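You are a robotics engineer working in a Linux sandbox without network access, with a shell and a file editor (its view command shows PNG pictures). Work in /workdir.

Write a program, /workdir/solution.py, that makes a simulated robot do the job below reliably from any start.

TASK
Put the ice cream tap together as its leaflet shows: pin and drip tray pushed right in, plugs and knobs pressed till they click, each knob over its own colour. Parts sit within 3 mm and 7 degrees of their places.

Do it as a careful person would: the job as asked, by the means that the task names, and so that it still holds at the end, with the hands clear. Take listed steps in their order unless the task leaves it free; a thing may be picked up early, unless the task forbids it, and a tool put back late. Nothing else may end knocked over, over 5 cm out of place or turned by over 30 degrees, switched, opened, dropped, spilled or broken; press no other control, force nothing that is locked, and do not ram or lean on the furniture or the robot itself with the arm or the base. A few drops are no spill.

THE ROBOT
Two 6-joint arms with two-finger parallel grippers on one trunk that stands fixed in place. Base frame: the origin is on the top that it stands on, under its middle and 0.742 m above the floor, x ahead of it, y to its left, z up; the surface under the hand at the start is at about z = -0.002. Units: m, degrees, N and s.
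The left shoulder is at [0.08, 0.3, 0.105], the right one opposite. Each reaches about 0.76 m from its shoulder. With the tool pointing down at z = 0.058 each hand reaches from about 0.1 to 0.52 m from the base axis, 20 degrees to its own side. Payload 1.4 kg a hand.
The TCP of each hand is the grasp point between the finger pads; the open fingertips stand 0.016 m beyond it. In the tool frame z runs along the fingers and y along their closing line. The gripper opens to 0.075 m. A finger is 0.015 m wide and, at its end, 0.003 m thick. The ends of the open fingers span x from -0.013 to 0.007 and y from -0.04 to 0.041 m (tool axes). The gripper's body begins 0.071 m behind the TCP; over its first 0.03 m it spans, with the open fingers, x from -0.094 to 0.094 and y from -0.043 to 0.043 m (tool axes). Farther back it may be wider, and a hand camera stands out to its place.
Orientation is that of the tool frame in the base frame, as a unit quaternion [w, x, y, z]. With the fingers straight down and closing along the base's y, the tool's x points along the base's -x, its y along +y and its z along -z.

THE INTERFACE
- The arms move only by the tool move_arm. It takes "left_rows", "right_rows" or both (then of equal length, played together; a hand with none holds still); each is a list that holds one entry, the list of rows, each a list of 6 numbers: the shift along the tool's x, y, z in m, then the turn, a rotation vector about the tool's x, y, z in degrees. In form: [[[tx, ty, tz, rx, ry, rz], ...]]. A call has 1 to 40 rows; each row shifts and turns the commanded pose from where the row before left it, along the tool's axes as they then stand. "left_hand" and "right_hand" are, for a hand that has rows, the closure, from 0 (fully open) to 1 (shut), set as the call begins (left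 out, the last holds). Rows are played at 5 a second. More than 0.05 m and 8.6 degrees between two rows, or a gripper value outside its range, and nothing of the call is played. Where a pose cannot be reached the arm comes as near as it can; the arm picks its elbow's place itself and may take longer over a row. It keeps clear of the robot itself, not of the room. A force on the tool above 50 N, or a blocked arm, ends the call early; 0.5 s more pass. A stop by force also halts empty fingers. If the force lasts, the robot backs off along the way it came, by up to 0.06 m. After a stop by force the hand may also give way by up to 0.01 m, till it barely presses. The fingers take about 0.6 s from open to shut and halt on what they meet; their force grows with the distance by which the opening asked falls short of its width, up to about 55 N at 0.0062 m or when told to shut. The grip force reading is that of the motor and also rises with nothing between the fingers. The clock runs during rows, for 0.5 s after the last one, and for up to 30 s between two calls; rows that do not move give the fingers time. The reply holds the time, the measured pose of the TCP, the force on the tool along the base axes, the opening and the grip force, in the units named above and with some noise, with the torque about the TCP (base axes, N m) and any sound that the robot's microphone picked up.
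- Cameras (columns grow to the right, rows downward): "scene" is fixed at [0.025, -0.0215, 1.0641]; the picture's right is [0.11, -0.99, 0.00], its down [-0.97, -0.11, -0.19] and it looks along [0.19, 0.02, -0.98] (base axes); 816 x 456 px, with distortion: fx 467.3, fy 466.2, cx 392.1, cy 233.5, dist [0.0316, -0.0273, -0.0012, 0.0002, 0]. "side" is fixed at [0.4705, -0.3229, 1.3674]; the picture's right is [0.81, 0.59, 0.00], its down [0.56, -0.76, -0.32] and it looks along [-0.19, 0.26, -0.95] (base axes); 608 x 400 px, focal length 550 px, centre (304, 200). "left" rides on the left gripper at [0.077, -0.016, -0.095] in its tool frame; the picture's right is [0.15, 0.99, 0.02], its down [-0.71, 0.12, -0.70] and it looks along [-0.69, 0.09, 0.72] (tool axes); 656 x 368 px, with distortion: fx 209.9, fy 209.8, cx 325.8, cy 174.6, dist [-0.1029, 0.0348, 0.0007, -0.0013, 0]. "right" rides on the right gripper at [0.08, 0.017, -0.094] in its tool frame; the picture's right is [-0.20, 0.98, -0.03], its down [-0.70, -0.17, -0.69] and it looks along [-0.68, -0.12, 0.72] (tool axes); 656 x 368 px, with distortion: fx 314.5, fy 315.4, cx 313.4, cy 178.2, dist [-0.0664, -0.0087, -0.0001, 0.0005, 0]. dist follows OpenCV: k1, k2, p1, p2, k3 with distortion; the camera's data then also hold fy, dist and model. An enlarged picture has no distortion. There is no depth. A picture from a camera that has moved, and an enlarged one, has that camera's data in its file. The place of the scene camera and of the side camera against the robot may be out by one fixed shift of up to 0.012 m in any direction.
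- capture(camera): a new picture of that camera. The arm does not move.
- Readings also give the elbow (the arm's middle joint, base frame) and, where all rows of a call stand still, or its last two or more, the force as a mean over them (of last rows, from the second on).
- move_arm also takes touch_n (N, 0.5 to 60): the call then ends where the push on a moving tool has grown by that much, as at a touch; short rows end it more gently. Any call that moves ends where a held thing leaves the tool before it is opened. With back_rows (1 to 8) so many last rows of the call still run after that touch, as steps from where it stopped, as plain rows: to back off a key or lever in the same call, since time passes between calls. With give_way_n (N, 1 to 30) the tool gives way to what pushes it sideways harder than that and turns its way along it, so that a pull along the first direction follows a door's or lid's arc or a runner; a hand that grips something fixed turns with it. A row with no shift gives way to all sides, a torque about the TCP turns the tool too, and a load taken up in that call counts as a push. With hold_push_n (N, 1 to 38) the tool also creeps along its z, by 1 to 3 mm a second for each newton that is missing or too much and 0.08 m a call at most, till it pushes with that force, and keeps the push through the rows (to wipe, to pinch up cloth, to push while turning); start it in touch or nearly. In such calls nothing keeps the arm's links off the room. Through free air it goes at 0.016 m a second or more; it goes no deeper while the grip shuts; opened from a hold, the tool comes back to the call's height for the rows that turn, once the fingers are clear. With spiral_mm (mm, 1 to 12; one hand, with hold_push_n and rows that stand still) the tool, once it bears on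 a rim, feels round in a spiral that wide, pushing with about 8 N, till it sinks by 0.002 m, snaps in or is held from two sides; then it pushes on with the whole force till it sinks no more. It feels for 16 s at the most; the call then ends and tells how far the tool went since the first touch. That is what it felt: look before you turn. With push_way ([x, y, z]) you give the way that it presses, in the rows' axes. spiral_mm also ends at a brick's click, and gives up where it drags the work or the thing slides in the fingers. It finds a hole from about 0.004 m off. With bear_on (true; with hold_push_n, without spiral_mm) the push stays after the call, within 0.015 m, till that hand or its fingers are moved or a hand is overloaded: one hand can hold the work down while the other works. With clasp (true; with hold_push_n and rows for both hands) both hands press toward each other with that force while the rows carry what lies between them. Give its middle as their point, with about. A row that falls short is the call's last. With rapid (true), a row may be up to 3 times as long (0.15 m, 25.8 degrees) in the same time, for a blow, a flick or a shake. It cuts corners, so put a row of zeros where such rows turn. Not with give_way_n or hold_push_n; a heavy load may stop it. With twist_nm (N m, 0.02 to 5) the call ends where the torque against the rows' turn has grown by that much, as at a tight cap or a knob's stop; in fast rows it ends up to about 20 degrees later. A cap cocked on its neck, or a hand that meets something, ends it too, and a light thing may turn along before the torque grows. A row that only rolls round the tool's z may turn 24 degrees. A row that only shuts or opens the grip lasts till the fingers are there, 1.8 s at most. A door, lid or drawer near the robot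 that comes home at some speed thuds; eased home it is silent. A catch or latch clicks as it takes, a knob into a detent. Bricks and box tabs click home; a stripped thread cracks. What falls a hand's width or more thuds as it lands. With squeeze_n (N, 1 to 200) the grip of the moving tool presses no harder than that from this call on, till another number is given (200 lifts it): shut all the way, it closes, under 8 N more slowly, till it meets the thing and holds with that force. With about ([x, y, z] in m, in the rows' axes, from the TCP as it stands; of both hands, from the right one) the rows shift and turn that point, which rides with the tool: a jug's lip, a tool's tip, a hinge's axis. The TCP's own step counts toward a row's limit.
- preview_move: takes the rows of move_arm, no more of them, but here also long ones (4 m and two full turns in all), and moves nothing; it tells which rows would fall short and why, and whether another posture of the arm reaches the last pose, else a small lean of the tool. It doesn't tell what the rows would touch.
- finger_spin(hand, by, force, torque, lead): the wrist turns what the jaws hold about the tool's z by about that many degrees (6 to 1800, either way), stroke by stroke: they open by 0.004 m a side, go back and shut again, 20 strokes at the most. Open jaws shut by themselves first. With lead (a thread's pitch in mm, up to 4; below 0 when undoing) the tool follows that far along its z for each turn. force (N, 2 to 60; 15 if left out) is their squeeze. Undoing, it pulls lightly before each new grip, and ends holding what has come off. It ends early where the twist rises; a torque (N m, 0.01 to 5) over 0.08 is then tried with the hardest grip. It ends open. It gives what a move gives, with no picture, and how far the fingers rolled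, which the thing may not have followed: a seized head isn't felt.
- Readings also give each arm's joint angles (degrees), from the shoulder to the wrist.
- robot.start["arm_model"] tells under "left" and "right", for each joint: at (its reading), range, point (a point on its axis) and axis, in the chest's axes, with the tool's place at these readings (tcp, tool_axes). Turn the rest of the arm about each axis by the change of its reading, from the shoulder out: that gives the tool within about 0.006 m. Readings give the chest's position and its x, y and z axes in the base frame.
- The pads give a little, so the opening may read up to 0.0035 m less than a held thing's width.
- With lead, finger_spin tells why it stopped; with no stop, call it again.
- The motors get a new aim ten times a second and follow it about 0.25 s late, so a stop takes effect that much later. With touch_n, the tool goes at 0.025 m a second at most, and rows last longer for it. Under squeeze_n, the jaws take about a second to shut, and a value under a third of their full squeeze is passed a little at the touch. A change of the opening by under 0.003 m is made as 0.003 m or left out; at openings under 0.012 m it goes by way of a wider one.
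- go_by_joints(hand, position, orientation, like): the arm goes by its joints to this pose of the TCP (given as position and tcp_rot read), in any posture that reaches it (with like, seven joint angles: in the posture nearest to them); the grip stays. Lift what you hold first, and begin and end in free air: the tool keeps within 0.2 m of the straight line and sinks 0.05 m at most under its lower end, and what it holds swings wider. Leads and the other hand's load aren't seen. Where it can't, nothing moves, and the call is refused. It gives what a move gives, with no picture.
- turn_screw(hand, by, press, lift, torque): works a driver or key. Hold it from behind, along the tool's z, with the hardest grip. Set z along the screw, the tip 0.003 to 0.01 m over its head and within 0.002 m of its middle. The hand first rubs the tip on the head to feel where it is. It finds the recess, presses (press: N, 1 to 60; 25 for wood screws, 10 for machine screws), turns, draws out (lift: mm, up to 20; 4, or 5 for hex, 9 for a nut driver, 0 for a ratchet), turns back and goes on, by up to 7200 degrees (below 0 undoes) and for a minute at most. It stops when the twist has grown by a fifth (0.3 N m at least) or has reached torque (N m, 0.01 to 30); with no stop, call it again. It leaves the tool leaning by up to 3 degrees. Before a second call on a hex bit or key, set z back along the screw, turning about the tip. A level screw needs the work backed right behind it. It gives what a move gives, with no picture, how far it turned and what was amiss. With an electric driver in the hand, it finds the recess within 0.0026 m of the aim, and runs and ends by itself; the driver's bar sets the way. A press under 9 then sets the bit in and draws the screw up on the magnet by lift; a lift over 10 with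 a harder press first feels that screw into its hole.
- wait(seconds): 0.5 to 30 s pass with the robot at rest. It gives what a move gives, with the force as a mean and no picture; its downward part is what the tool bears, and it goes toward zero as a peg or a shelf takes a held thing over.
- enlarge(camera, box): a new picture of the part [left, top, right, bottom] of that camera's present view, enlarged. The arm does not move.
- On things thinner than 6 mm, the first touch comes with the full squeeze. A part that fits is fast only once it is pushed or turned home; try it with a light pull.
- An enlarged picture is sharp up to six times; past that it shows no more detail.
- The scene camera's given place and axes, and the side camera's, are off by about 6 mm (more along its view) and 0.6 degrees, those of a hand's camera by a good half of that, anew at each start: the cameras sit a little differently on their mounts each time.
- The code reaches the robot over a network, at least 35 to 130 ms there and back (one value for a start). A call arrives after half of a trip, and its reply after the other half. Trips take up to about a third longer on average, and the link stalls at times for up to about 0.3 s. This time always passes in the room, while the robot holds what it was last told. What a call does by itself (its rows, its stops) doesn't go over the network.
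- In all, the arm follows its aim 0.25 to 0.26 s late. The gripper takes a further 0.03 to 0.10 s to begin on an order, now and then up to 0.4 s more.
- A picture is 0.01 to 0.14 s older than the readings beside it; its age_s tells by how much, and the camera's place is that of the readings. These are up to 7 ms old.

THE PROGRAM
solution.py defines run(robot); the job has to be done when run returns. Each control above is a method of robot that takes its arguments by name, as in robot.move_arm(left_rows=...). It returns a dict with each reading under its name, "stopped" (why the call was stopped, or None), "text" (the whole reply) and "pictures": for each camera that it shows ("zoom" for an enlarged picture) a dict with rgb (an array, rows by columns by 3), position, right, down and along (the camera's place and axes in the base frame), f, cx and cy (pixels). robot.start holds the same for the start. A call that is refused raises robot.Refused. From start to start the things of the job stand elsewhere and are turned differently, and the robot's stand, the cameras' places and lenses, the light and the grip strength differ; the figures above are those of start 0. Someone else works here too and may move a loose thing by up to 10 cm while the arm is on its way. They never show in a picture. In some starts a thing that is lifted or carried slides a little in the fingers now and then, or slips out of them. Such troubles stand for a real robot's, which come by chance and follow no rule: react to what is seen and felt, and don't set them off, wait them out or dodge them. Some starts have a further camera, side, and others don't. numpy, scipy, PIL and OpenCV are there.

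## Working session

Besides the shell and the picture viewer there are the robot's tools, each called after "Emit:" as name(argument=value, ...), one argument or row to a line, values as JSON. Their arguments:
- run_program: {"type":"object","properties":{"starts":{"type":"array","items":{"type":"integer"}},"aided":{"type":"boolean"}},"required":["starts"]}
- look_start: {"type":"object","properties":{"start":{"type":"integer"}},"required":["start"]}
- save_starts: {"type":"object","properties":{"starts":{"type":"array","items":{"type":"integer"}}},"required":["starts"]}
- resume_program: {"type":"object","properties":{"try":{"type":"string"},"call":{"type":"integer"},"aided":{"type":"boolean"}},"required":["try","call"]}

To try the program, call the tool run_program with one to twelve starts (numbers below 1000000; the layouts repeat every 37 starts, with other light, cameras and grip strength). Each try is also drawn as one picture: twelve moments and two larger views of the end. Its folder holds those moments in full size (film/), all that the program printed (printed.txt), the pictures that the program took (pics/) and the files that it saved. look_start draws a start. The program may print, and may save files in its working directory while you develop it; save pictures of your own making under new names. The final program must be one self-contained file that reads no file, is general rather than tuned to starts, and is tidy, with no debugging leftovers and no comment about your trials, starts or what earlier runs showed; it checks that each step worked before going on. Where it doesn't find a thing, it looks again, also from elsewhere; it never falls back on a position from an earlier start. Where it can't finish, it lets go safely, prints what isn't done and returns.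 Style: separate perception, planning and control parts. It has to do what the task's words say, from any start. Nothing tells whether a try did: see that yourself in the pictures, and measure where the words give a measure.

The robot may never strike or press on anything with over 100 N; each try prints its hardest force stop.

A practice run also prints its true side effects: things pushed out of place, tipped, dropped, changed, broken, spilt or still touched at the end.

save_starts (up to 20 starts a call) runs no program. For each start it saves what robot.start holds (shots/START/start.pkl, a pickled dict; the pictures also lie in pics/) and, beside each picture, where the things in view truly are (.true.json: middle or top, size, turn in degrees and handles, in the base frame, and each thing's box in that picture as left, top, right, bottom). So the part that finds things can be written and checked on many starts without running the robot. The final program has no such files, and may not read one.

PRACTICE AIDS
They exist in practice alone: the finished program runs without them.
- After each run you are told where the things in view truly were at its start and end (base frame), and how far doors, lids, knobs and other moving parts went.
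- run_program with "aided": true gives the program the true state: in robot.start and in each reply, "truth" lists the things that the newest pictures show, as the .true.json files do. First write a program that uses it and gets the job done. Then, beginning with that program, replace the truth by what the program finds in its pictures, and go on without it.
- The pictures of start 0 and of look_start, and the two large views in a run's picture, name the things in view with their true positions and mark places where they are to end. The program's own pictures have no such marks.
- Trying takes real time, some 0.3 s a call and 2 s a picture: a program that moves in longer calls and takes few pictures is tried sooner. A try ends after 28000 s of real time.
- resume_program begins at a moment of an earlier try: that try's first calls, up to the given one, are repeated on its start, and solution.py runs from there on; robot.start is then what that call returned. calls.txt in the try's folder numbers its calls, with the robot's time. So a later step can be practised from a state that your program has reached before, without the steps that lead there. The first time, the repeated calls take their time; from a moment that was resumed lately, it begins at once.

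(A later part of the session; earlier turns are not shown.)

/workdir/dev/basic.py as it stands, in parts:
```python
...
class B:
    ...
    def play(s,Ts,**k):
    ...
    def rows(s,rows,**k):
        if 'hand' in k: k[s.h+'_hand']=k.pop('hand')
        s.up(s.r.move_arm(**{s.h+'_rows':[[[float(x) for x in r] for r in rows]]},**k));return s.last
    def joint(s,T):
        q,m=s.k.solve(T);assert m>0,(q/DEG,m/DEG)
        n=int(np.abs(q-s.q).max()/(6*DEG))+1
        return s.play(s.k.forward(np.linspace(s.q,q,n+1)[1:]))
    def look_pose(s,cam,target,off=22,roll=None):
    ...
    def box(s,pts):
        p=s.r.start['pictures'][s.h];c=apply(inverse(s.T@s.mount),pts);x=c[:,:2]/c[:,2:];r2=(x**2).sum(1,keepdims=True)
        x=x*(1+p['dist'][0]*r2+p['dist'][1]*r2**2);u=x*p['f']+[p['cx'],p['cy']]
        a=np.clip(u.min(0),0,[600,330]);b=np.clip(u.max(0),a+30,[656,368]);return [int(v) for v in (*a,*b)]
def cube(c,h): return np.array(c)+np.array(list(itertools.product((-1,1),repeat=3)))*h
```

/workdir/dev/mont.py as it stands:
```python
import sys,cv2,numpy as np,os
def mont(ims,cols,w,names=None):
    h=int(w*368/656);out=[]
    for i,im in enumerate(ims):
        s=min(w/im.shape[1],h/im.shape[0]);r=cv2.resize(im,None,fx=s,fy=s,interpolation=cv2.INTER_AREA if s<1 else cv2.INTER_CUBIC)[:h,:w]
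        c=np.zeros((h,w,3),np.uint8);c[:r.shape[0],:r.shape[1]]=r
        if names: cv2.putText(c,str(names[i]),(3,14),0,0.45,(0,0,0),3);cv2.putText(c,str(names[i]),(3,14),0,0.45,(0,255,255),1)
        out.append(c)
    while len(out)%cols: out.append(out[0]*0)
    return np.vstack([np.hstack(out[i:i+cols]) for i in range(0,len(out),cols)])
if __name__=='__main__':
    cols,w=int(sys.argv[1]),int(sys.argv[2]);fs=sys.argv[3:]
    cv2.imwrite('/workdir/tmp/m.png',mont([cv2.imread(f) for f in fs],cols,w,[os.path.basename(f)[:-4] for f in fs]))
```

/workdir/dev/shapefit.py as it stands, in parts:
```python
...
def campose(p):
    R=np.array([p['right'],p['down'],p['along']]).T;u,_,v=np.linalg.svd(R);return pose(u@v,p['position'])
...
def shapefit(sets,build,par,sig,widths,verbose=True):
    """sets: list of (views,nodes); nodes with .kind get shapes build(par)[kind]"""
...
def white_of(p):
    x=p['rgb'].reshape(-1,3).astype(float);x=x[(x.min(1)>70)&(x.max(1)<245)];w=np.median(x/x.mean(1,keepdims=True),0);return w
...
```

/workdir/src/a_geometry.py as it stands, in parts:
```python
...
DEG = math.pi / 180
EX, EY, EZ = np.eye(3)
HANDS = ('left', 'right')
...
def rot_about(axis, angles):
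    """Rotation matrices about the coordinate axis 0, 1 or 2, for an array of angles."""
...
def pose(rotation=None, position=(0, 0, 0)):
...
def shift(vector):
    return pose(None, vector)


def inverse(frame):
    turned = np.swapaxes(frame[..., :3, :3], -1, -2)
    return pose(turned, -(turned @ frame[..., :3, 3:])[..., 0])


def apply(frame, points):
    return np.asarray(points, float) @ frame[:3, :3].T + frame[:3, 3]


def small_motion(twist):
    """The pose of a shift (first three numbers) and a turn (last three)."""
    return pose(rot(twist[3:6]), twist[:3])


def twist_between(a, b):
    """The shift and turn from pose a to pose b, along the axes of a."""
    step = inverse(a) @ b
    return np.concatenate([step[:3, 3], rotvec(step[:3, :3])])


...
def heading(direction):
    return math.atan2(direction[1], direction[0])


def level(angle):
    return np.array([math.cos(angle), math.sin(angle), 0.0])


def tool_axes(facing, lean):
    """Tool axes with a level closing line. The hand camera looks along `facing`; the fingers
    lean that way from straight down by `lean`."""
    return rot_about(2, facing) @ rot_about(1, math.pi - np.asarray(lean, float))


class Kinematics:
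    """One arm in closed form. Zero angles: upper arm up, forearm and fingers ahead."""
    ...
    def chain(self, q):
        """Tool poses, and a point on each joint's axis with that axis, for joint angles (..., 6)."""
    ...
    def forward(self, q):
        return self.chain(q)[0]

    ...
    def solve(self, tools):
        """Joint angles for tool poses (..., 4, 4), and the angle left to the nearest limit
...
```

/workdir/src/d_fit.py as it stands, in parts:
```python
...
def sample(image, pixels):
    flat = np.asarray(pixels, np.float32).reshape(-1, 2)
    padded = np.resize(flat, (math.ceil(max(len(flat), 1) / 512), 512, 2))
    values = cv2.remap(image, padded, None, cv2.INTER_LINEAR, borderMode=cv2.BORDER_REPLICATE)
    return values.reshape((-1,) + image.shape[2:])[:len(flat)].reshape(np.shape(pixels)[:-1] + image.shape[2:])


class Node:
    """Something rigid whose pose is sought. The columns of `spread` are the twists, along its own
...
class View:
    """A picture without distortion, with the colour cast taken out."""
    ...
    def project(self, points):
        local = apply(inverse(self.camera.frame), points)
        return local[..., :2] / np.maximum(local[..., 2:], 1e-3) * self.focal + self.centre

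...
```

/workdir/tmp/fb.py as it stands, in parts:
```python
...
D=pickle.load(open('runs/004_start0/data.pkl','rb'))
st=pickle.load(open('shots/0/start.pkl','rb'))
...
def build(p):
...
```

View /workdir/tmp/m.png

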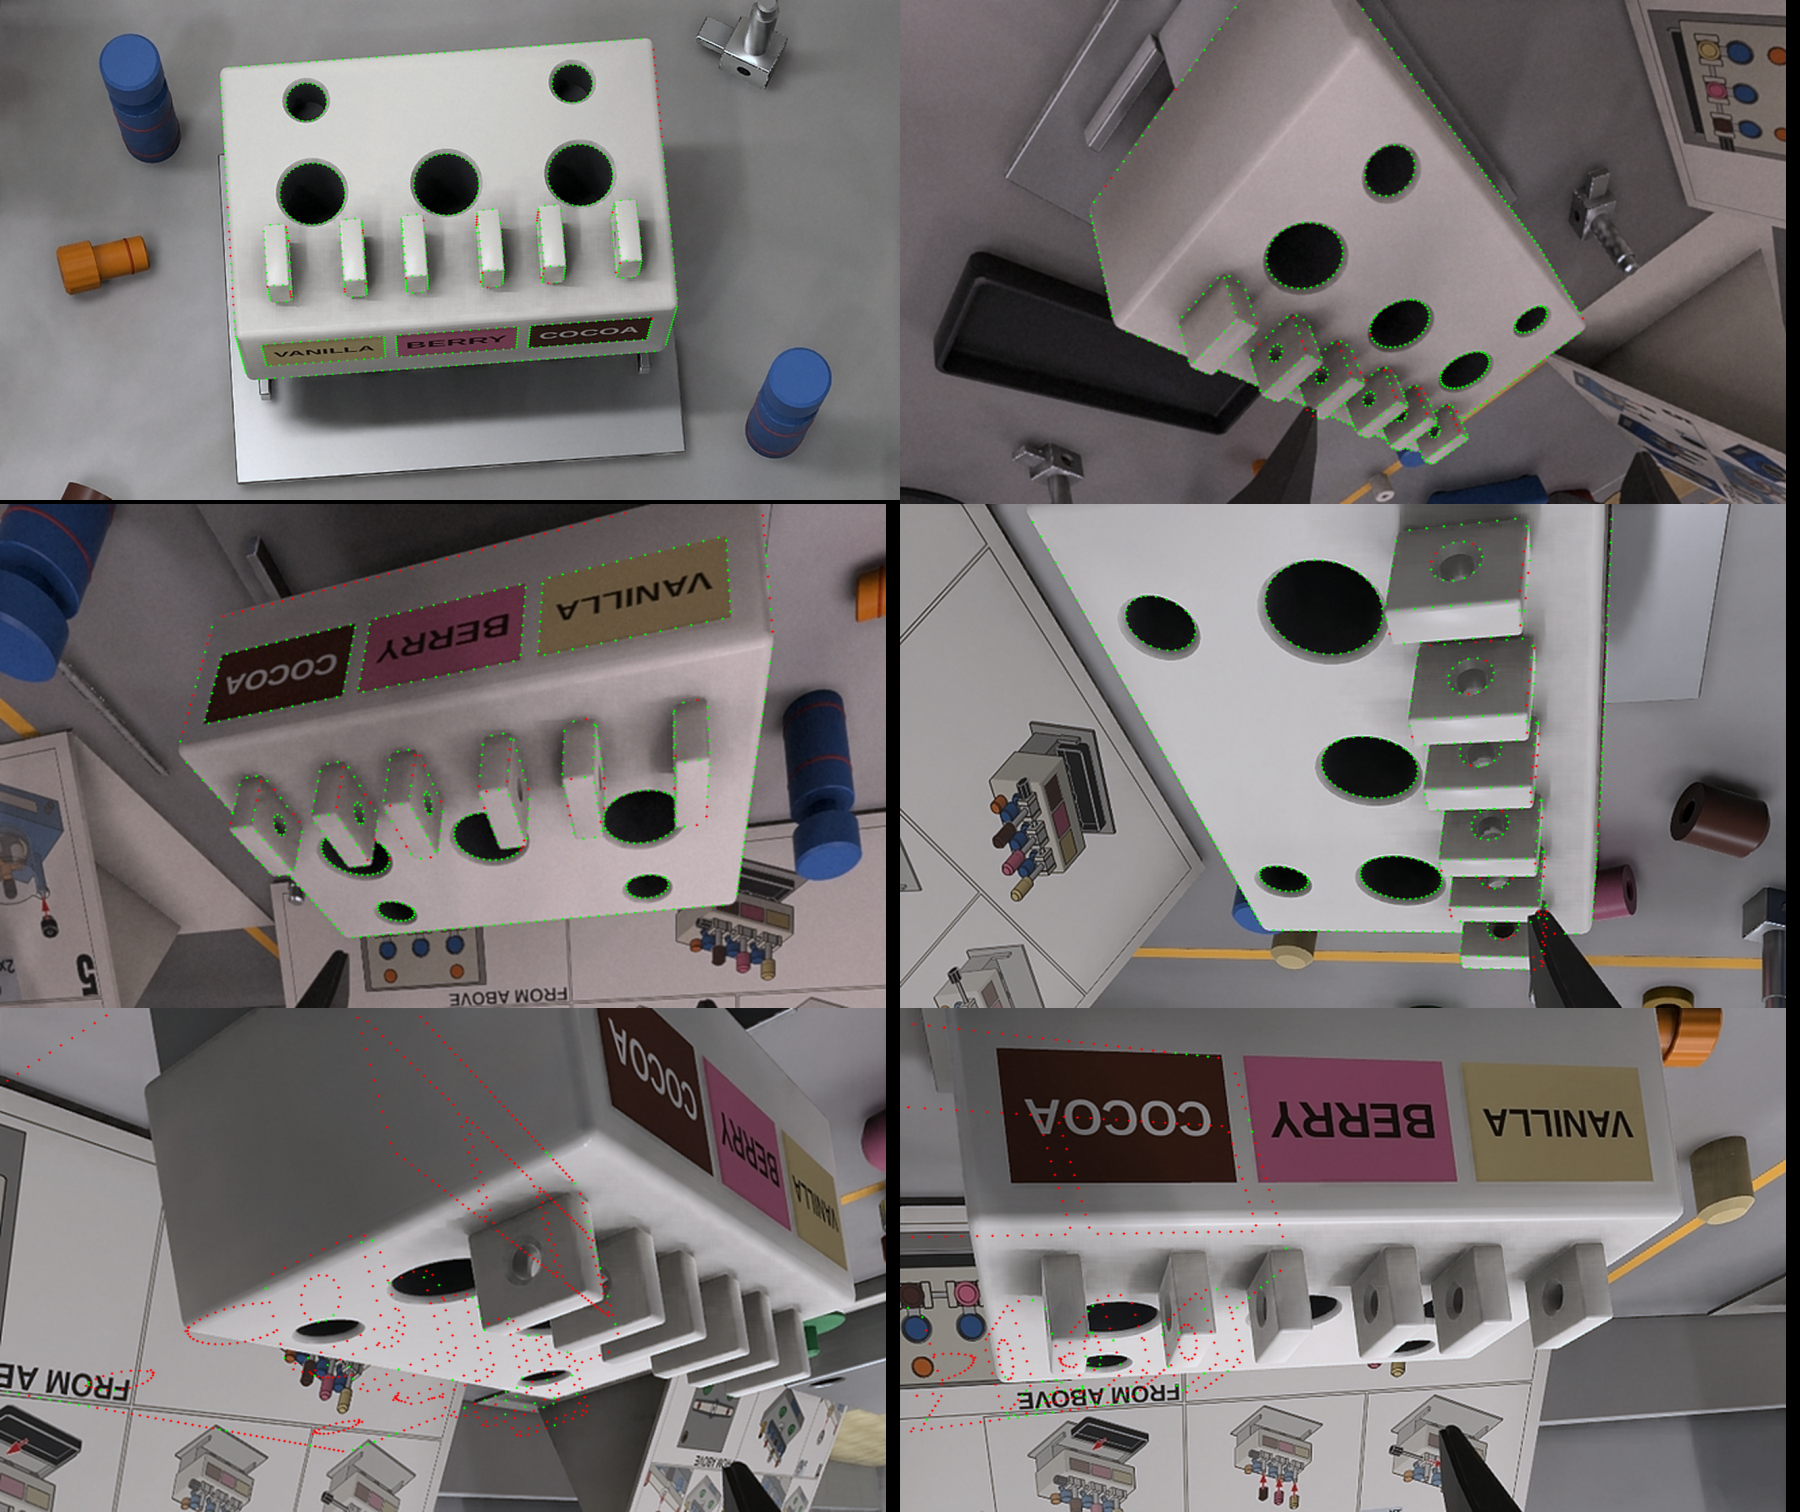

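```bash
cd /workdir; cat > tmp/fc.py <<'EOF'
import sys;sys.path.insert(0,'/workdir/dev');sys.path.insert(0,'/workdir/tmp')
from fb import *
from scipy.optimize import least_squares
par,cams=pickle.load(open('tmp/fb.pkl','rb'))
K={h:Kinematics(st['arm_model'][h],np.array([0,0,.105])) for h in HANDS}
Tb=pose(rot_about(2,10*DEG),[0.3863,0.0139,-0.002])
def grav(k,q):
    T,P,A=k.chain(q);m=[(2,(P[1]+P[2])/2,1.0),(3,(P[2]+P[3])/2,0.9),(4,(P[3]+P[4])/2,.45),(5,P[4],.4),(6,P[4]+T[:3,2]*.07,.7)]
    return np.array([sum(np.cross(c-P[j],[0,0,-9.81*w])@A[j] for n,c,w in m if j<n) for j in range(6)])
def model(x,d):
    h=d['cam'];k=K[h];y=x[5:29] if h=='left' else x[29:];C=campose(d);M=MT[h];q=k.solve(C@inverse(M))[0]
    return shift(k.base)@small_motion(y[12:18])@shift(-k.base)@k.forward(q+y[:6]+y[18:24]*grav(k,q))@M@small_motion(y[6:12])
def inbody(x,d):
    F=inverse(Tb@small_motion(np.r_[x[:3],0,0,x[3]]))@model(x,d);F[:3,3]/=1+x[4];return Tb@F
MT={}
for h in HANDS:
    Ms=[inverse(d['T'])@campose(d) for d in D if d['cam']==h];MT[h]=Ms[0]@small_motion(np.mean([twist_between(Ms[0],m) for m in Ms],0));print(np.std([twist_between(Ms[0],m) for m in Ms],0))
def cal(cams,sg,show=False):
    s=np.r_[[.02]*3,.03,.02,sg,sg]
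    def res(z):
        o=[z]
        for i,F,C in cams: o.append(np.linalg.solve(np.linalg.cholesky(C[:6,:6]+np.diag([1e-4]*3+[3e-4]*3)**2),twist_between(F,inbody(z*s,D[i]))))
        return np.concatenate(o)
    r=least_squares(res,np.zeros(len(s)));x=r.x*s
    E=np.array([twist_between(F@inverse(MT[D[i]['cam']]),inbody(x,D[i])@inverse(MT[D[i]['cam']])) for i,F,C in cams])*([1000]*3+[1/DEG]*3)
    print('cost',round(2*r.cost,1),'n',6*len(cams),'rms',np.sqrt((E**2).mean(0)).round(2),'body',x[:5])
    for y in (x[5:29],x[29:]): print('  off',(y[:6]/DEG).round(2),'mount',(y[6:9]*1e3).round(1),(y[9:12]/DEG).round(2),'base',(y[12:15]*1e3).round(1),(y[15:18]/DEG).round(2),'comp',(y[18:]/DEG).round(2))
    if show: print(E.round(2))
    return x
good=[c for c in cams if c[0] not in (9,12,20,24,7)]
off=[4*DEG]*6;mt=[.004]*3+[.4*DEG]*3;base=[.003]*3+[.5*DEG]*3;cp=list(np.array([0,.2,.2,1,1,1])*DEG);z=[0]*6
cal(good,off+mt+z+z);cal(good,off+mt+base+z);x=cal(good,off+mt+z+cp)
tap=Node(Tb,shapes=build(par)['tap'],scale=.985);tap.kind='tap';views=[]
for i,F,C in cams:
    d=D[i];v=View(d,white_of(d),Node(inbody(x,d) if 'T' in d else F,[.02]*3+[.1]*3));v.i=i;fit([v],[tap],.004);views.append(v)
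sig={k:2. for k in par};sig['top']=0;sig['pitch']=0
par,tr=shapefit([(views,[tap])],build,par,sig,np.array([1,.7,.5,.4,.3,.25,.25,.2,.2])*MM)
cams=[(v.i,v.camera.frame,v.camera.covariance) for v in views if v.i>1]
cal(cams,off+mt+z+z);cal(cams,off+mt+base+z);cal(cams,off+mt+z+cp,True);cal(cams,off+mt+base+cp);cal(cams,off+[.01]*3+[.1]*3+z+cp)
EOF
export OMP_NUM_THREADS=1; time python3 tmp/fc.py
```

```text
[0.0002 0.0003 0.0003 0.0008 0.0011 0.001 ]
[0.0002 0.0002 0.0002 0.0008 0.0007 0.0012]Traceback (most recent call last):
  File "/workdir/tmp/fc.py", line 32, in <module>
    cal(good,off+mt+z+z);cal(good,off+mt+base+z);x=cal(good,off+mt+z+cp)
    ~~~^^^^^^^^^^^^^^^^^
  File "/workdir/tmp/fc.py", line 24, in cal
    r=least_squares(res,np.zeros(len(s)));x=r.x*s
    return func(*args, **kwargs)
    vector_fun = VectorFunction(
        fun_wrapped,
    ...<6 lines>...
        workers=workers
    )
    self._update_fun()
    ~~~~~~~~~~~~~~~~^^
    self.f = self.fun_wrapped(xp_copy(self.x))
             ~~~~~~~~~~~~~~~~^^^^^^^^^^^^^^^^^
    return np.atleast_1d(self.fun(x))
                         ~~~~~~~~^^^
    return self.f(x, *self.args, **self.kwargs)
           ~~~~~~^^^^^^^^^^^^^^^^^^^^^^^^^^^^^^
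  File "/workdir/tmp/fc.py", line 22, in res
    for i,F,C in cams: o.append(np.linalg.solve(np.linalg.cholesky(C[:6,:6]+np.diag([1e-4]*3+[3e-4]*3)**2),twist_between(F,inbody(z*s,D[i]))))
                                                                                                                           ~~~~~~^^^^^^^^^^
  File "/workdir/tmp/fc.py", line 14, in inbody
    F=inverse(Tb@small_motion(np.r_[x[:3],0,0,x[3]]))@model(x,d);F[:3,3]/=1+x[4];return Tb@F
                                                      ~~~~~^^^^^
  File "/workdir/tmp/fc.py", line 11, in model
    h=d['cam'];k=K[h];y=x[5:29] if h=='left' else x[29:];C=campose(d);M=MT[h];q=k.solve(C@inverse(M))[0]
                 ~^^^
KeyError: 'scene'

real	0m0.314s
user	0m0.250s
sys	0m0.044s
```

```bash
cd /workdir; sed -i 's/not in (9,12,20,24,7)/not in (0,1,9,12,20,24,7)/' tmp/fc.py; export OMP_NUM_THREADS=1; time python3 tmp/fc.py 2>&1 | tail -55
```

```text
[0.0002 0.0003 0.0003 0.0008 0.0011 0.001 ]
[0.0002 0.0002 0.0002 0.0008 0.0007 0.0012]
cost 688.2 n 102 rms [1.3  0.82 0.54 0.24 0.4  0.15] body [ 0.009   0.0022  0.0061  0.0084 -0.0204]
  off [-0.5   0.38 -0.54 -2.06  0.21  3.69] mount [-2.8 -0.7 -3.1] [-0.04  0.18  0.31] base [-0. -0.  0.] [ 0. -0.  0.] comp [-0.  0.  0. -0.  0.  0.]
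  off [-0.86  0.74 -1.45  0.28  0.4  -3.17] mount [ 0.1 -2.2 -4.9] [0.22 0.05 0.01] base [0. 0. 0.] [0. 0. 0.] comp [0. 0. 0. 0. 0. 0.]
cost 447.5 n 102 rms [0.63 0.48 0.39 0.14 0.14 0.14] body [ 0.0046  0.0024  0.0084  0.0106 -0.0251]
  off [-0.76  0.11 -0.09 -2.01 -0.02  2.97] mount [-1.9 -0.7 -4. ] [-0.31  0.09  0.19] base [ 0.1  0.1 -0.5] [ 0.76 -0.88 -0.01] comp [-0. -0. -0. -0.  0.  0.]
  off [-0.65  0.2  -0.37 -0.14  0.55 -2.89] mount [-0.5 -1.4 -5.9] [0.09 0.16 0.13] base [-0.2 -0.2  0.3] [-0.32 -0.49 -0.01] comp [0. 0. 0. 0. 0. 0.]
cost 611.0 n 102 rms [1.19 0.78 0.6  0.23 0.36 0.14] body [ 0.0122 -0.003   0.0056 -0.0034 -0.0238]
  off [-0.55  2.63 -5.92 -0.98  0.08  4.28] mount [-2.7 -4.2  0.7] [-0.07  0.14  0.28] base [ 0.  0. -0.] [0. 0. 0.] comp [-0.   -0.15  0.6  -0.2  -0.09 -0.  ]
  off [-1.59  0.69 -1.45 -0.16  0.36 -3.22] mount [ 0.1 -2.2 -4.4] [0.2  0.07 0.03] base [0. 0. 0.] [-0.  0. -0.] comp [-0.   -0.01  0.08  0.2  -0.23  0.  ]
top=111.00, bot=47.58, xf=-61.21, xb=59.17, hw=91.66, rd=3.49, pitch=56.00, br=13.49, bc=1.61, bd=1.76, px=40.71, py=56.01, pr=8.41, pc=1.54, pd=1.73, l0=-46.81, l1=-20.46, li=10.93, lo=20.01, lh=21.17, lr=0.79, lz=-24.76, lw=25.44, lv=15.24, hx=-33.56, hz=9.88, hr=3.40, ho=5.05
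sd bot=0.17, xf=0.07, xb=0.11, hw=0.08, rd=0.20, br=0.03, bc=0.11, bd=0.07, px=0.08, py=0.06, pr=0.04, pc=0.15, pd=0.10, l0=0.08, l1=0.08, li=0.05, lo=0.05, lh=0.09, lr=0.18, lz=0.10, lw=0.05, lv=0.05, hx=0.08, hz=0.09, hr=0.08, ho=0.05 | fit 0.7707683901561192
cost 1303.3 n 132 rms [1.66 0.94 0.47 0.3  0.49 0.18] body [ 0.0072  0.0013  0.0037  0.005  -0.0235]
  off [-0.62  0.07  0.43 -2.67 -0.04  3.8 ] mount [-2.8 -1.1 -2. ] [0.02 0.22 0.35] base [-0.  0.  0.] [ 0.  0. -0.] comp [-0.  0.  0.  0.  0. -0.]
  off [-0.97  0.11  0.47 -0.93  0.6  -3.1 ] mount [ 0.8 -1.1 -5.6] [ 0.24 -0.05 -0.11] base [0. 0. 0.] [0. 0. 0.] comp [0. 0. 0. 0. 0. 0.]
cost 696.3 n 132 rms [0.55 0.54 0.42 0.12 0.07 0.14] body [ 0.0048  0.0008  0.0081  0.0044 -0.0234]
  off [-0.74  0.3   0.27 -2.33 -0.06  3.43] mount [-1.6 -0.5 -3.3] [-0.08  0.04  0.14] base [-0.1 -1.2  0.5] [ 0.39 -1.04 -0.01] comp [-0.  0. -0.  0. -0. -0.]
  off [-0.99  0.06 -0.   -0.25  0.62 -2.8 ] mount [-0.6 -0.3 -7.8] [0.03 0.17 0.14] base [-0.   1.1 -0.7] [-0.4  -0.6  -0.02] comp [0. 0. 0. 0. 0. 0.]
cost 1032.1 n 132 rms [1.35 0.8  0.52 0.26 0.38 0.14] body [ 0.0102 -0.      0.0077  0.0039 -0.0172]
  off [-0.57  1.19 -4.26 -1.4   0.15  3.92] mount [-2.3 -1.  -2.8] [0.05 0.13 0.25] base [ 0. -0.  0.] [-0. -0.  0.] comp [-0.   -0.05  0.48 -0.03 -0.6   0.  ]
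  off [-1.15  1.04 -3.75  0.35  0.38 -3.2 ] mount [-0.1 -1.  -7. ] [0.2  0.07 0.02] base [-0.  0.  0.] [ 0.  0. -0.] comp [ 0.   -0.03  0.41  0.03 -0.35  0.  ]
[[ 0.66  1.03  0.19  0.23 -0.13 -0.09]
 [ 1.12  1.47  0.39  0.28 -0.28 -0.25]
 [ 1.85  0.13  0.29  0.12 -0.53 -0.18]
 [ 0.93 -0.93 -0.16 -0.23 -0.41 -0.09]
 [ 1.2  -0.04 -0.33 -0.11 -0.18 -0.12]
 [-0.76 -0.15  1.24  0.45 -0.    0.02]
 [-2.79  0.35 -0.98  0.09  0.45 -0.19]
 [-0.99  1.25  0.69  0.4   0.67  0.2 ]
 [-1.61  1.39  0.09  0.47  0.42 -0.05]
 [-1.87  0.15  0.45  0.27  0.71 -0.26]
 [ 0.51 -0.07 -0.33 -0.11 -0.54 -0.13]
 [-0.27 -0.63 -0.02 -0.1   0.04 -0.1 ]
 [ 0.65 -0.99  0.14 -0.19 -0.13  0.16]
 [ 0.95  0.26 -0.    0.14 -0.19  0.04]
 [ 0.56  1.13  0.2   0.32 -0.14  0.02]
 [ 0.15  0.21  0.1   0.15  0.04  0.02]
 [-1.07  0.16  0.82 -0.34  0.11 -0.01]
 [-3.04 -0.66 -0.96 -0.12  0.47  0.16]
 [-0.27 -0.84  0.58 -0.33  0.52 -0.3 ]
 [-0.94 -1.2   0.03 -0.33  0.22 -0.1 ]
 [-1.93 -0.27  0.22 -0.11  0.57  0.08]
 [-0.13  0.87 -0.43  0.24 -0.18 -0.05]]
cost 565.5 n 132 rms [0.48 0.59 0.43 0.12 0.08 0.15] body [ 0.0031  0.0007  0.015   0.0048 -0.0134]
  off [-0.67 -0.22 -2.71 -0.99 -0.04  3.48] mount [-1.8  3.  -8. ] [-0.08  0.06  0.16] base [-0.  -3.5  1.5] [ 0.56 -0.76 -0.01] comp [-0.    0.05  0.35 -0.45 -0.62  0.  ]
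  off [-1.1  -0.35 -3.74  1.51  0.57 -2.93] mount [ -0.6   4.1 -13.7] [0.05 0.17 0.14] base [-0.   3.5 -1.9] [-0.63 -0.24 -0.02] comp [ 0.    0.04  0.4  -0.62 -1.02  0.  ]
cost 1026.9 n 132 rms [1.36 0.79 0.51 0.26 0.38 0.14] body [ 0.0101 -0.      0.0077  0.004  -0.0164]
  off [-0.57  1.19 -4.3  -1.38  0.15  1.83] mount [ 2.3 -0.7 -3.1] [ 0.09 -1.31  1.74] base [ 0.  0. -0.] [-0.  0.  0.] comp [-0.   -0.05  0.48 -0.03 -0.61 -0.  ]
  off [-1.15  1.04 -3.79  0.37  0.38 -1.79] mount [-3.3 -0.6 -7.2] [ 0.25  1.03 -0.99] base [-0. -0. -0.] [-0.  0. -0.] comp [ 0.   -0.03  0.41  0.03 -0.37  0.  ]
real	0m47.004s
user	0m46.850s
sys	0m0.148s
```

```bash
cd /workdir; cat > solution.py <<'EOF'
import sys;sys.path.insert(0,'/workdir/dev')
from basic import *
def run(robot):
    data=[];A={h:B(robot,h) for h in HANDS}
    def snap(cam,box,tag):
        p=robot.enlarge(camera=cam,box=box)['pictures']['zoom'];p.update(cam=cam,tag=tag,Ts={h:A[h].T for h in HANDS},W={h:A[h].last[h+'_width'] for h in HANDS})
        if cam in A: p.update(T=A[cam].T,q=A[cam].q)
        data.append(p);cv2.imwrite(f'v{len(data)-1:02d}_{cam}_{tag}.png',p['rgb'][...,::-1])
    def fbox(cam,pts):
        p=robot.start['pictures'][cam];c=(pts-p['position'])@np.array([p['right'],p['down'],p['along']]).T;u=c[:,:2]/c[:,2:]*p['f']+[p['cx'],p['cy']];return [int(v) for v in (*u.min(0),*u.max(0))]
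    for h,sg in (('left',1),('right',-1)):
        b=A[h];b.home=pose(tool_axes(sg*20*DEG,35*DEG),[0.3,sg*0.36,0.25])
        b.play([pose(tool_axes(0,15*DEG),[0.33,sg*0.29,0.19])]);b.joint(b.home)
        b.joint(pose(tool_axes(-sg*60*DEG,10*DEG),[0.17,sg*0.1,0.15]))
        for c in (0,0.4,0.8,1):
            b.rows([[0]*6]*3,hand=c);snap(h,b.box(apply(b.T,cube([0,0,-0.005],[.012,.05-.03*c,.025]))),'fing')
        snap(h,[0,0,656,368],'fing')
        b.rows([[0]*6]*3,hand=0);snap(h,[0,0,656,368],'fing')
        b.joint(b.home)
    L,R=A['left'],A['right']
    # gripper seen from above while level
    for k,roll in enumerate((0,90,-90)):
        R.joint(pose(tool_axes(75*DEG,90*DEG)@rot_about(2,roll*DEG),[0.2,0.08,0.27]));print(R.q/DEG)
        snap('scene',fbox('scene',apply(R.T,cube([0,0,-0.11],[.1,.07,.14]))),'grip');snap('side',fbox('side',apply(R.T,cube([0,0,-0.11],[.1,.07,.14]))),'grip')
        snap('scene',fbox('scene',apply(R.T,cube([0,0,-0.03],[.04,.04,.05]))),'grip')
    R.joint(R.home)
    parts={'valve':(L,[.434,.16,.041],.05),'plug':(L,[.37,.171,.008],.03),'berry':(L,[.286,.232,.011],.028),'cocoa':(L,[.248,.164,.011],.028),'van':(L,[.44,.299,.015],.028),'lever':(L,[.191,.241,.03],.042),'lever2':(R,[.126,-.024,.03],.042),'valve2':(R,[.331,-.132,.041],.05),'plug2':(R,[.197,-.158,.017],.03),'pin':(R,[.385,-.19,.005],.08),'tray':(R,[.228,0,.008],.075)}
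    for n,(b,c,r) in parts.items():
        c=np.array(c);snap('scene',fbox('scene',cube(c,max(r,.06))),n)
        if b is R and L.home is not None: L.joint(L.home);L.home=None
        az=heading(c-b.k.base)
        for da,el,dist in ((0,50,.3),(70,55,.29),(-70,55,.29),(30,75,.26)):
            T=b.look_pose(c+dist*(-level(az+da*DEG)*np.cos(el*DEG)+EZ*np.sin(el*DEG)),c,off=28)
            if T is None or T[2,3]<0.115 or (T[2,3]<.17 and abs(T[0,3]-.39)<.13 and abs(T[1,3]-.02)<.16) or T[0,3]>.45: print('skip',n,da);continue
            b.joint(T);snap(b.h,b.box(cube(c,r)),n)
        b.joint(b.home)
    pickle.dump(data,open('data.pkl','wb'))
EOF
```

```text
(no output)
```

Emit:
run_program(
  starts=[0],
)

```text
start 0: the program ran to its end; ended at 299 s after 138 calls; force stops 0; side effects: none; picture: runs/005_start0/film.png
truly, at the start (base frame, m): draw valve middle [0.157, 0.192, 0.041], turned -23.0 degrees; draw lever middle [0.191, 0.241, 0.03], turned 77.0 degrees; draw valve middle [0.434, 0.16, 0.041], turned 148.0 degrees; draw lever middle [0.126, -0.024, 0.03], turned -4.0 degrees; draw valve middle [0.331, -0.132, 0.041], turned 38.0 degrees; draw lever middle [0.505, -0.099, 0.03], turned -20.0 degrees; pivot pin middle [0.385, -0.19, 0.005], turned -172.0 degrees; drip tray middle [0.228, 0.001, 0.008], turned -73.0 degrees; lever knob middle [0.44, 0.299, 0.015], turned 136.0 degrees; lever knob middle [0.286, 0.232, 0.011], turned 29.0 degrees; lever knob middle [0.248, 0.164, 0.011], turned 163.0 degrees; bleed plug middle [0.197, -0.158, 0.017], turned 73.0 degrees; bleed plug middle [0.37, 0.171, 0.008], turned -67.0 degrees; spindle nut middle [0.287, 0.335, 0.009], turned 130.0 degrees; sump filter middle [0.356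, 0.428, 0.026], turned 149.0 degrees; pump roller middle [0.301, -0.432, 0.055], turned 138.0 degrees
truly, at the end (base frame, m): draw valve middle [0.157, 0.192, 0.041], turned -23.0 degrees; draw lever middle [0.191, 0.241, 0.03], turned 77.0 degrees; draw valve middle [0.434, 0.16, 0.041], turned 148.0 degrees; draw lever middle [0.126, -0.024, 0.03], turned -4.0 degrees; draw valve middle [0.331, -0.132, 0.041], turned 38.0 degrees; draw lever middle [0.505, -0.099, 0.03], turned -20.0 degrees; pivot pin middle [0.385, -0.19, 0.005], turned -172.0 degrees; drip tray middle [0.228, 0.001, 0.008], turned -73.0 degrees; lever knob middle [0.44, 0.299, 0.015], turned 136.0 degrees; lever knob middle [0.286, 0.232, 0.011], turned 29.0 degrees; lever knob middle [0.248, 0.164, 0.011], turned 163.0 degrees; bleed plug middle [0.197, -0.158, 0.017], turned 73.0 degrees; bleed plug middle [0.37, 0.171, 0.008], turned -67.0 degrees; thumb nut middle [0.242, -0.41, 0.1], turned -42.0 degrees; pump cover middle [0.286, -0.449, 0.074], turned -42.0 degrees; thumb nut middle [0.33, -0.488, 0.1], turned -42.0 degrees
[ 65.1213 -22.9315  43.7406 -19.8074   8.8373  -0.9296]
[ 57.0436 -17.723   51.4479 -34.9772  18.5015  89.4046]
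[ 76.1567 -20.8279  53.8752 -33.1246  -0.9501 -89.3374]
skip plug 70
skip lever 0
skip lever 70
skip lever -70
skip lever 30
skip plug2 0
skip plug2 -70
skip tray 70
```

```bash
cd /workdir; ls runs/005_start0 | tr '\n' ' '; python3 dev/mont.py 3 620 runs/005_start0/v*_grip.png runs/005_start0/v0[0-5]*
```

```text
calls.txt data.pkl film film.png pics printed.txt solution.py v00_left_fing.png v01_left_fing.png v02_left_fing.png v03_left_fing.png v04_left_fing.png v05_left_fing.png v06_right_fing.png v07_right_fing.png v08_right_fing.png v09_right_fing.png v10_right_fing.png v11_right_fing.png v12_scene_grip.png v13_side_grip.png v14_scene_grip.png v15_scene_grip.png v16_side_grip.png v17_scene_grip.png v18_scene_grip.png v19_side_grip.png v20_scene_grip.png v21_scene_valve.png v22_left_valve.png v23_left_valve.png v24_left_valve.png v25_left_valve.png v26_scene_plug.png v27_left_plug.png v28_left_plug.png v29_left_plug.png v30_scene_berry.png v31_left_berry.png v32_left_berry.png v33_left_berry.png v34_left_berry.png v35_scene_cocoa.png v36_left_cocoa.png v37_left_cocoa.png v38_left_cocoa.png v39_left_cocoa.png v40_scene_van.png v41_left_van.png v42_left_van.png v43_left_van.png v44_left_van.png v45_scene_lever.png v46_scene_lever2.png v47_right_lever2.png v48_right_lever2.png v49_right_lever2.png v50_right_lever2.png v51_scene_valve2.png v52_right_valve2.png v53_right_valve2.png v54_right_valve2.png v55_right_valve2.png v56_scene_plug2.png v57_right_plug2.png v58_right_plug2.png v59_scene_pin.png v60_right_pin.png v61_right_pin.png v62_right_pin.png v63_right_pin.png v64_scene_tray.png v65_right_tray.png v66_right_tray.png v67_right_tray.png 
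```

View /workdir/tmp/m.png

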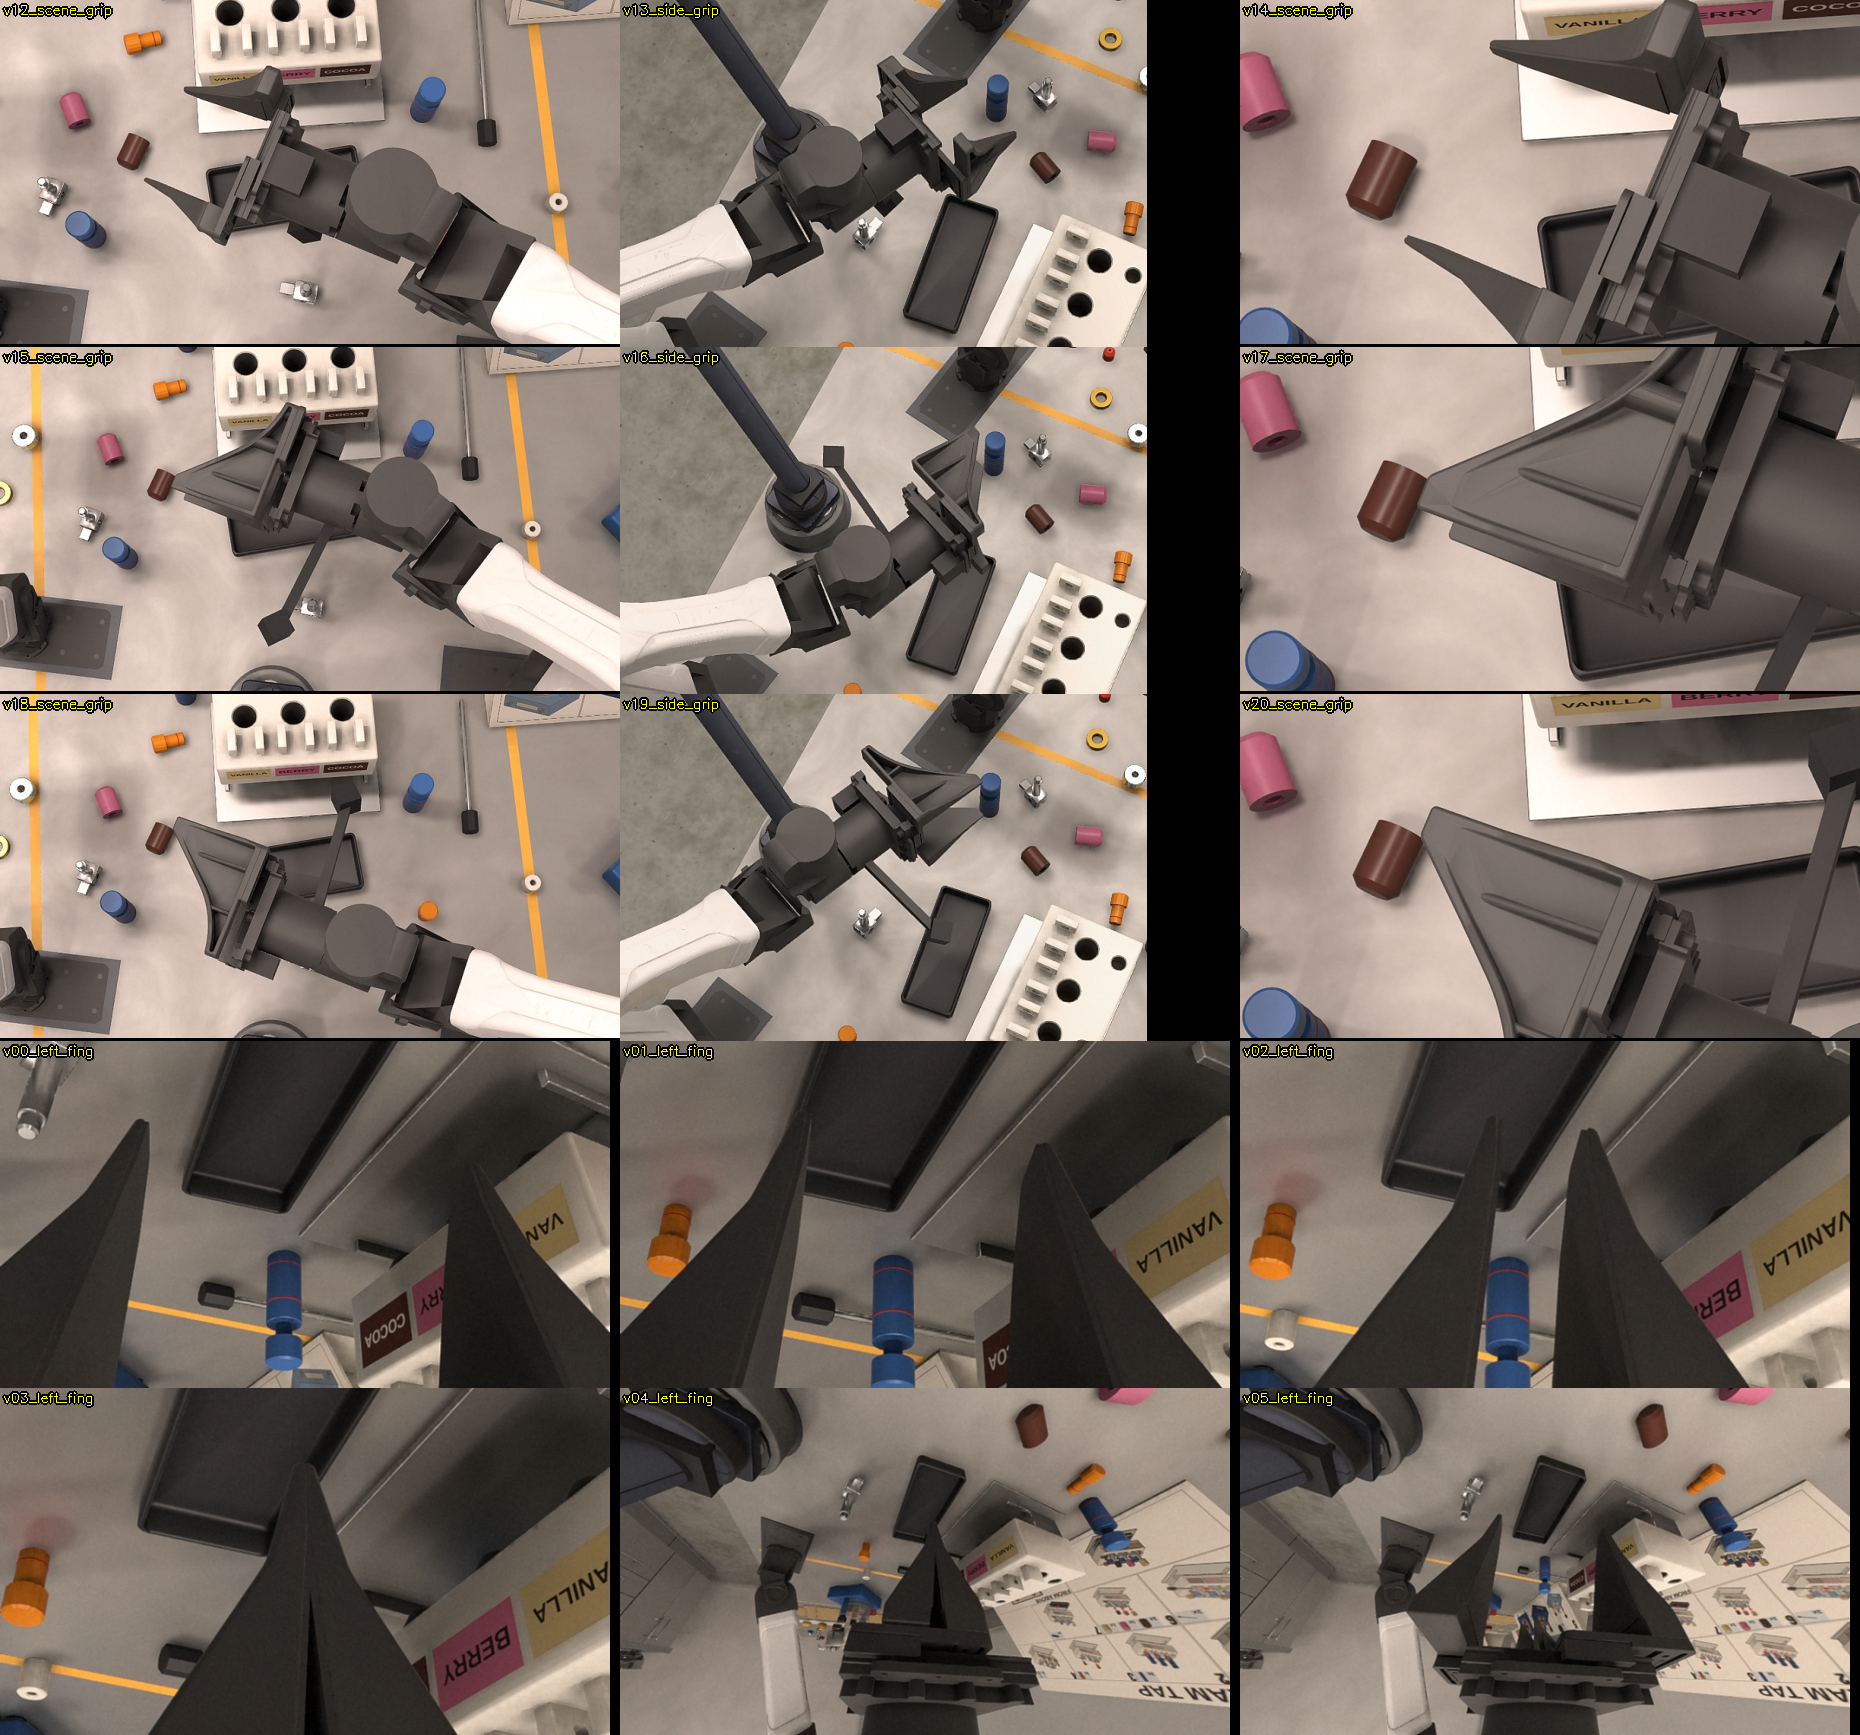

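```bash
cd /workdir; cat > tmp/rect.py <<'EOF'
import sys;sys.path.insert(0,'/workdir/dev')
from shapefit import *
D=pickle.load(open('runs/005_start0/data.pkl','rb'))
def rect(v,T,f,ar,br,k=3,grid=10):
    a,b=np.meshgrid(np.arange(ar[0],ar[1],1/k),np.arange(br[0],br[1],1/k));P=apply(T,np.stack(f(a,b),-1)*MM)
    im=np.clip(sample(v.rgb,view_pix(v,P))*1.3,0,255).astype(np.uint8)[...,::-1].copy();g=im.copy()
    for x in range(ar[0],ar[1],grid):
        cv2.line(g,((x-ar[0])*k,0),((x-ar[0])*k,9999),(0,255,255),1)
    for y in range(br[0],br[1],grid): cv2.line(g,(0,(y-br[0])*k),(9999,(y-br[0])*k),(0,255,255),1)
    im=cv2.addWeighted(im,.75,g,.25,0)
    for x in range(ar[0],ar[1],grid*2): cv2.putText(im,str(x),((x-ar[0])*k,12),0,.4,(255,0,0))
    for y in range(br[0],br[1],grid*2): cv2.putText(im,str(y),(0,(y-br[0])*k),0,.4,(255,0,0))
    return im
def view_pix(v,P): return v.project(P)
if __name__=='__main__':
    def V(i): return View(D[i],[1,1,1],Node(campose(D[i])))
    T=lambda i:D[i]['Ts']['right']
    a=rect(V(18),T(18),lambda a,b:(b,0*a,a),(-280,40),(-120,120));b=rect(V(13),T(13),lambda a,b:(0*a-44,b,a),(-280,40),(-120,120))
    s=np.sign(T(20)[2,1])
    c=rect(V(20),T(20),lambda a,b:(b,0*a+42*s,a),(-130,30),(-100,20),6);d=rect(V(14),T(14),lambda a,b:(0*a-5,b,a),(-130,30),(-60,60),6)
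    cv2.imwrite('tmp/m.png',np.vstack([np.hstack([a,b]),np.hstack([c,d])]))
EOF
python3 tmp/rect.py; cp tmp/m.png tmp/m1.png; python3 dev/mont.py 4 480 runs/005_start0/v{21,22,25,26,27,29,31,32,35,36,41,45,47,48,49,50,57,59,60,65}_*
```

```text
(no output)
```

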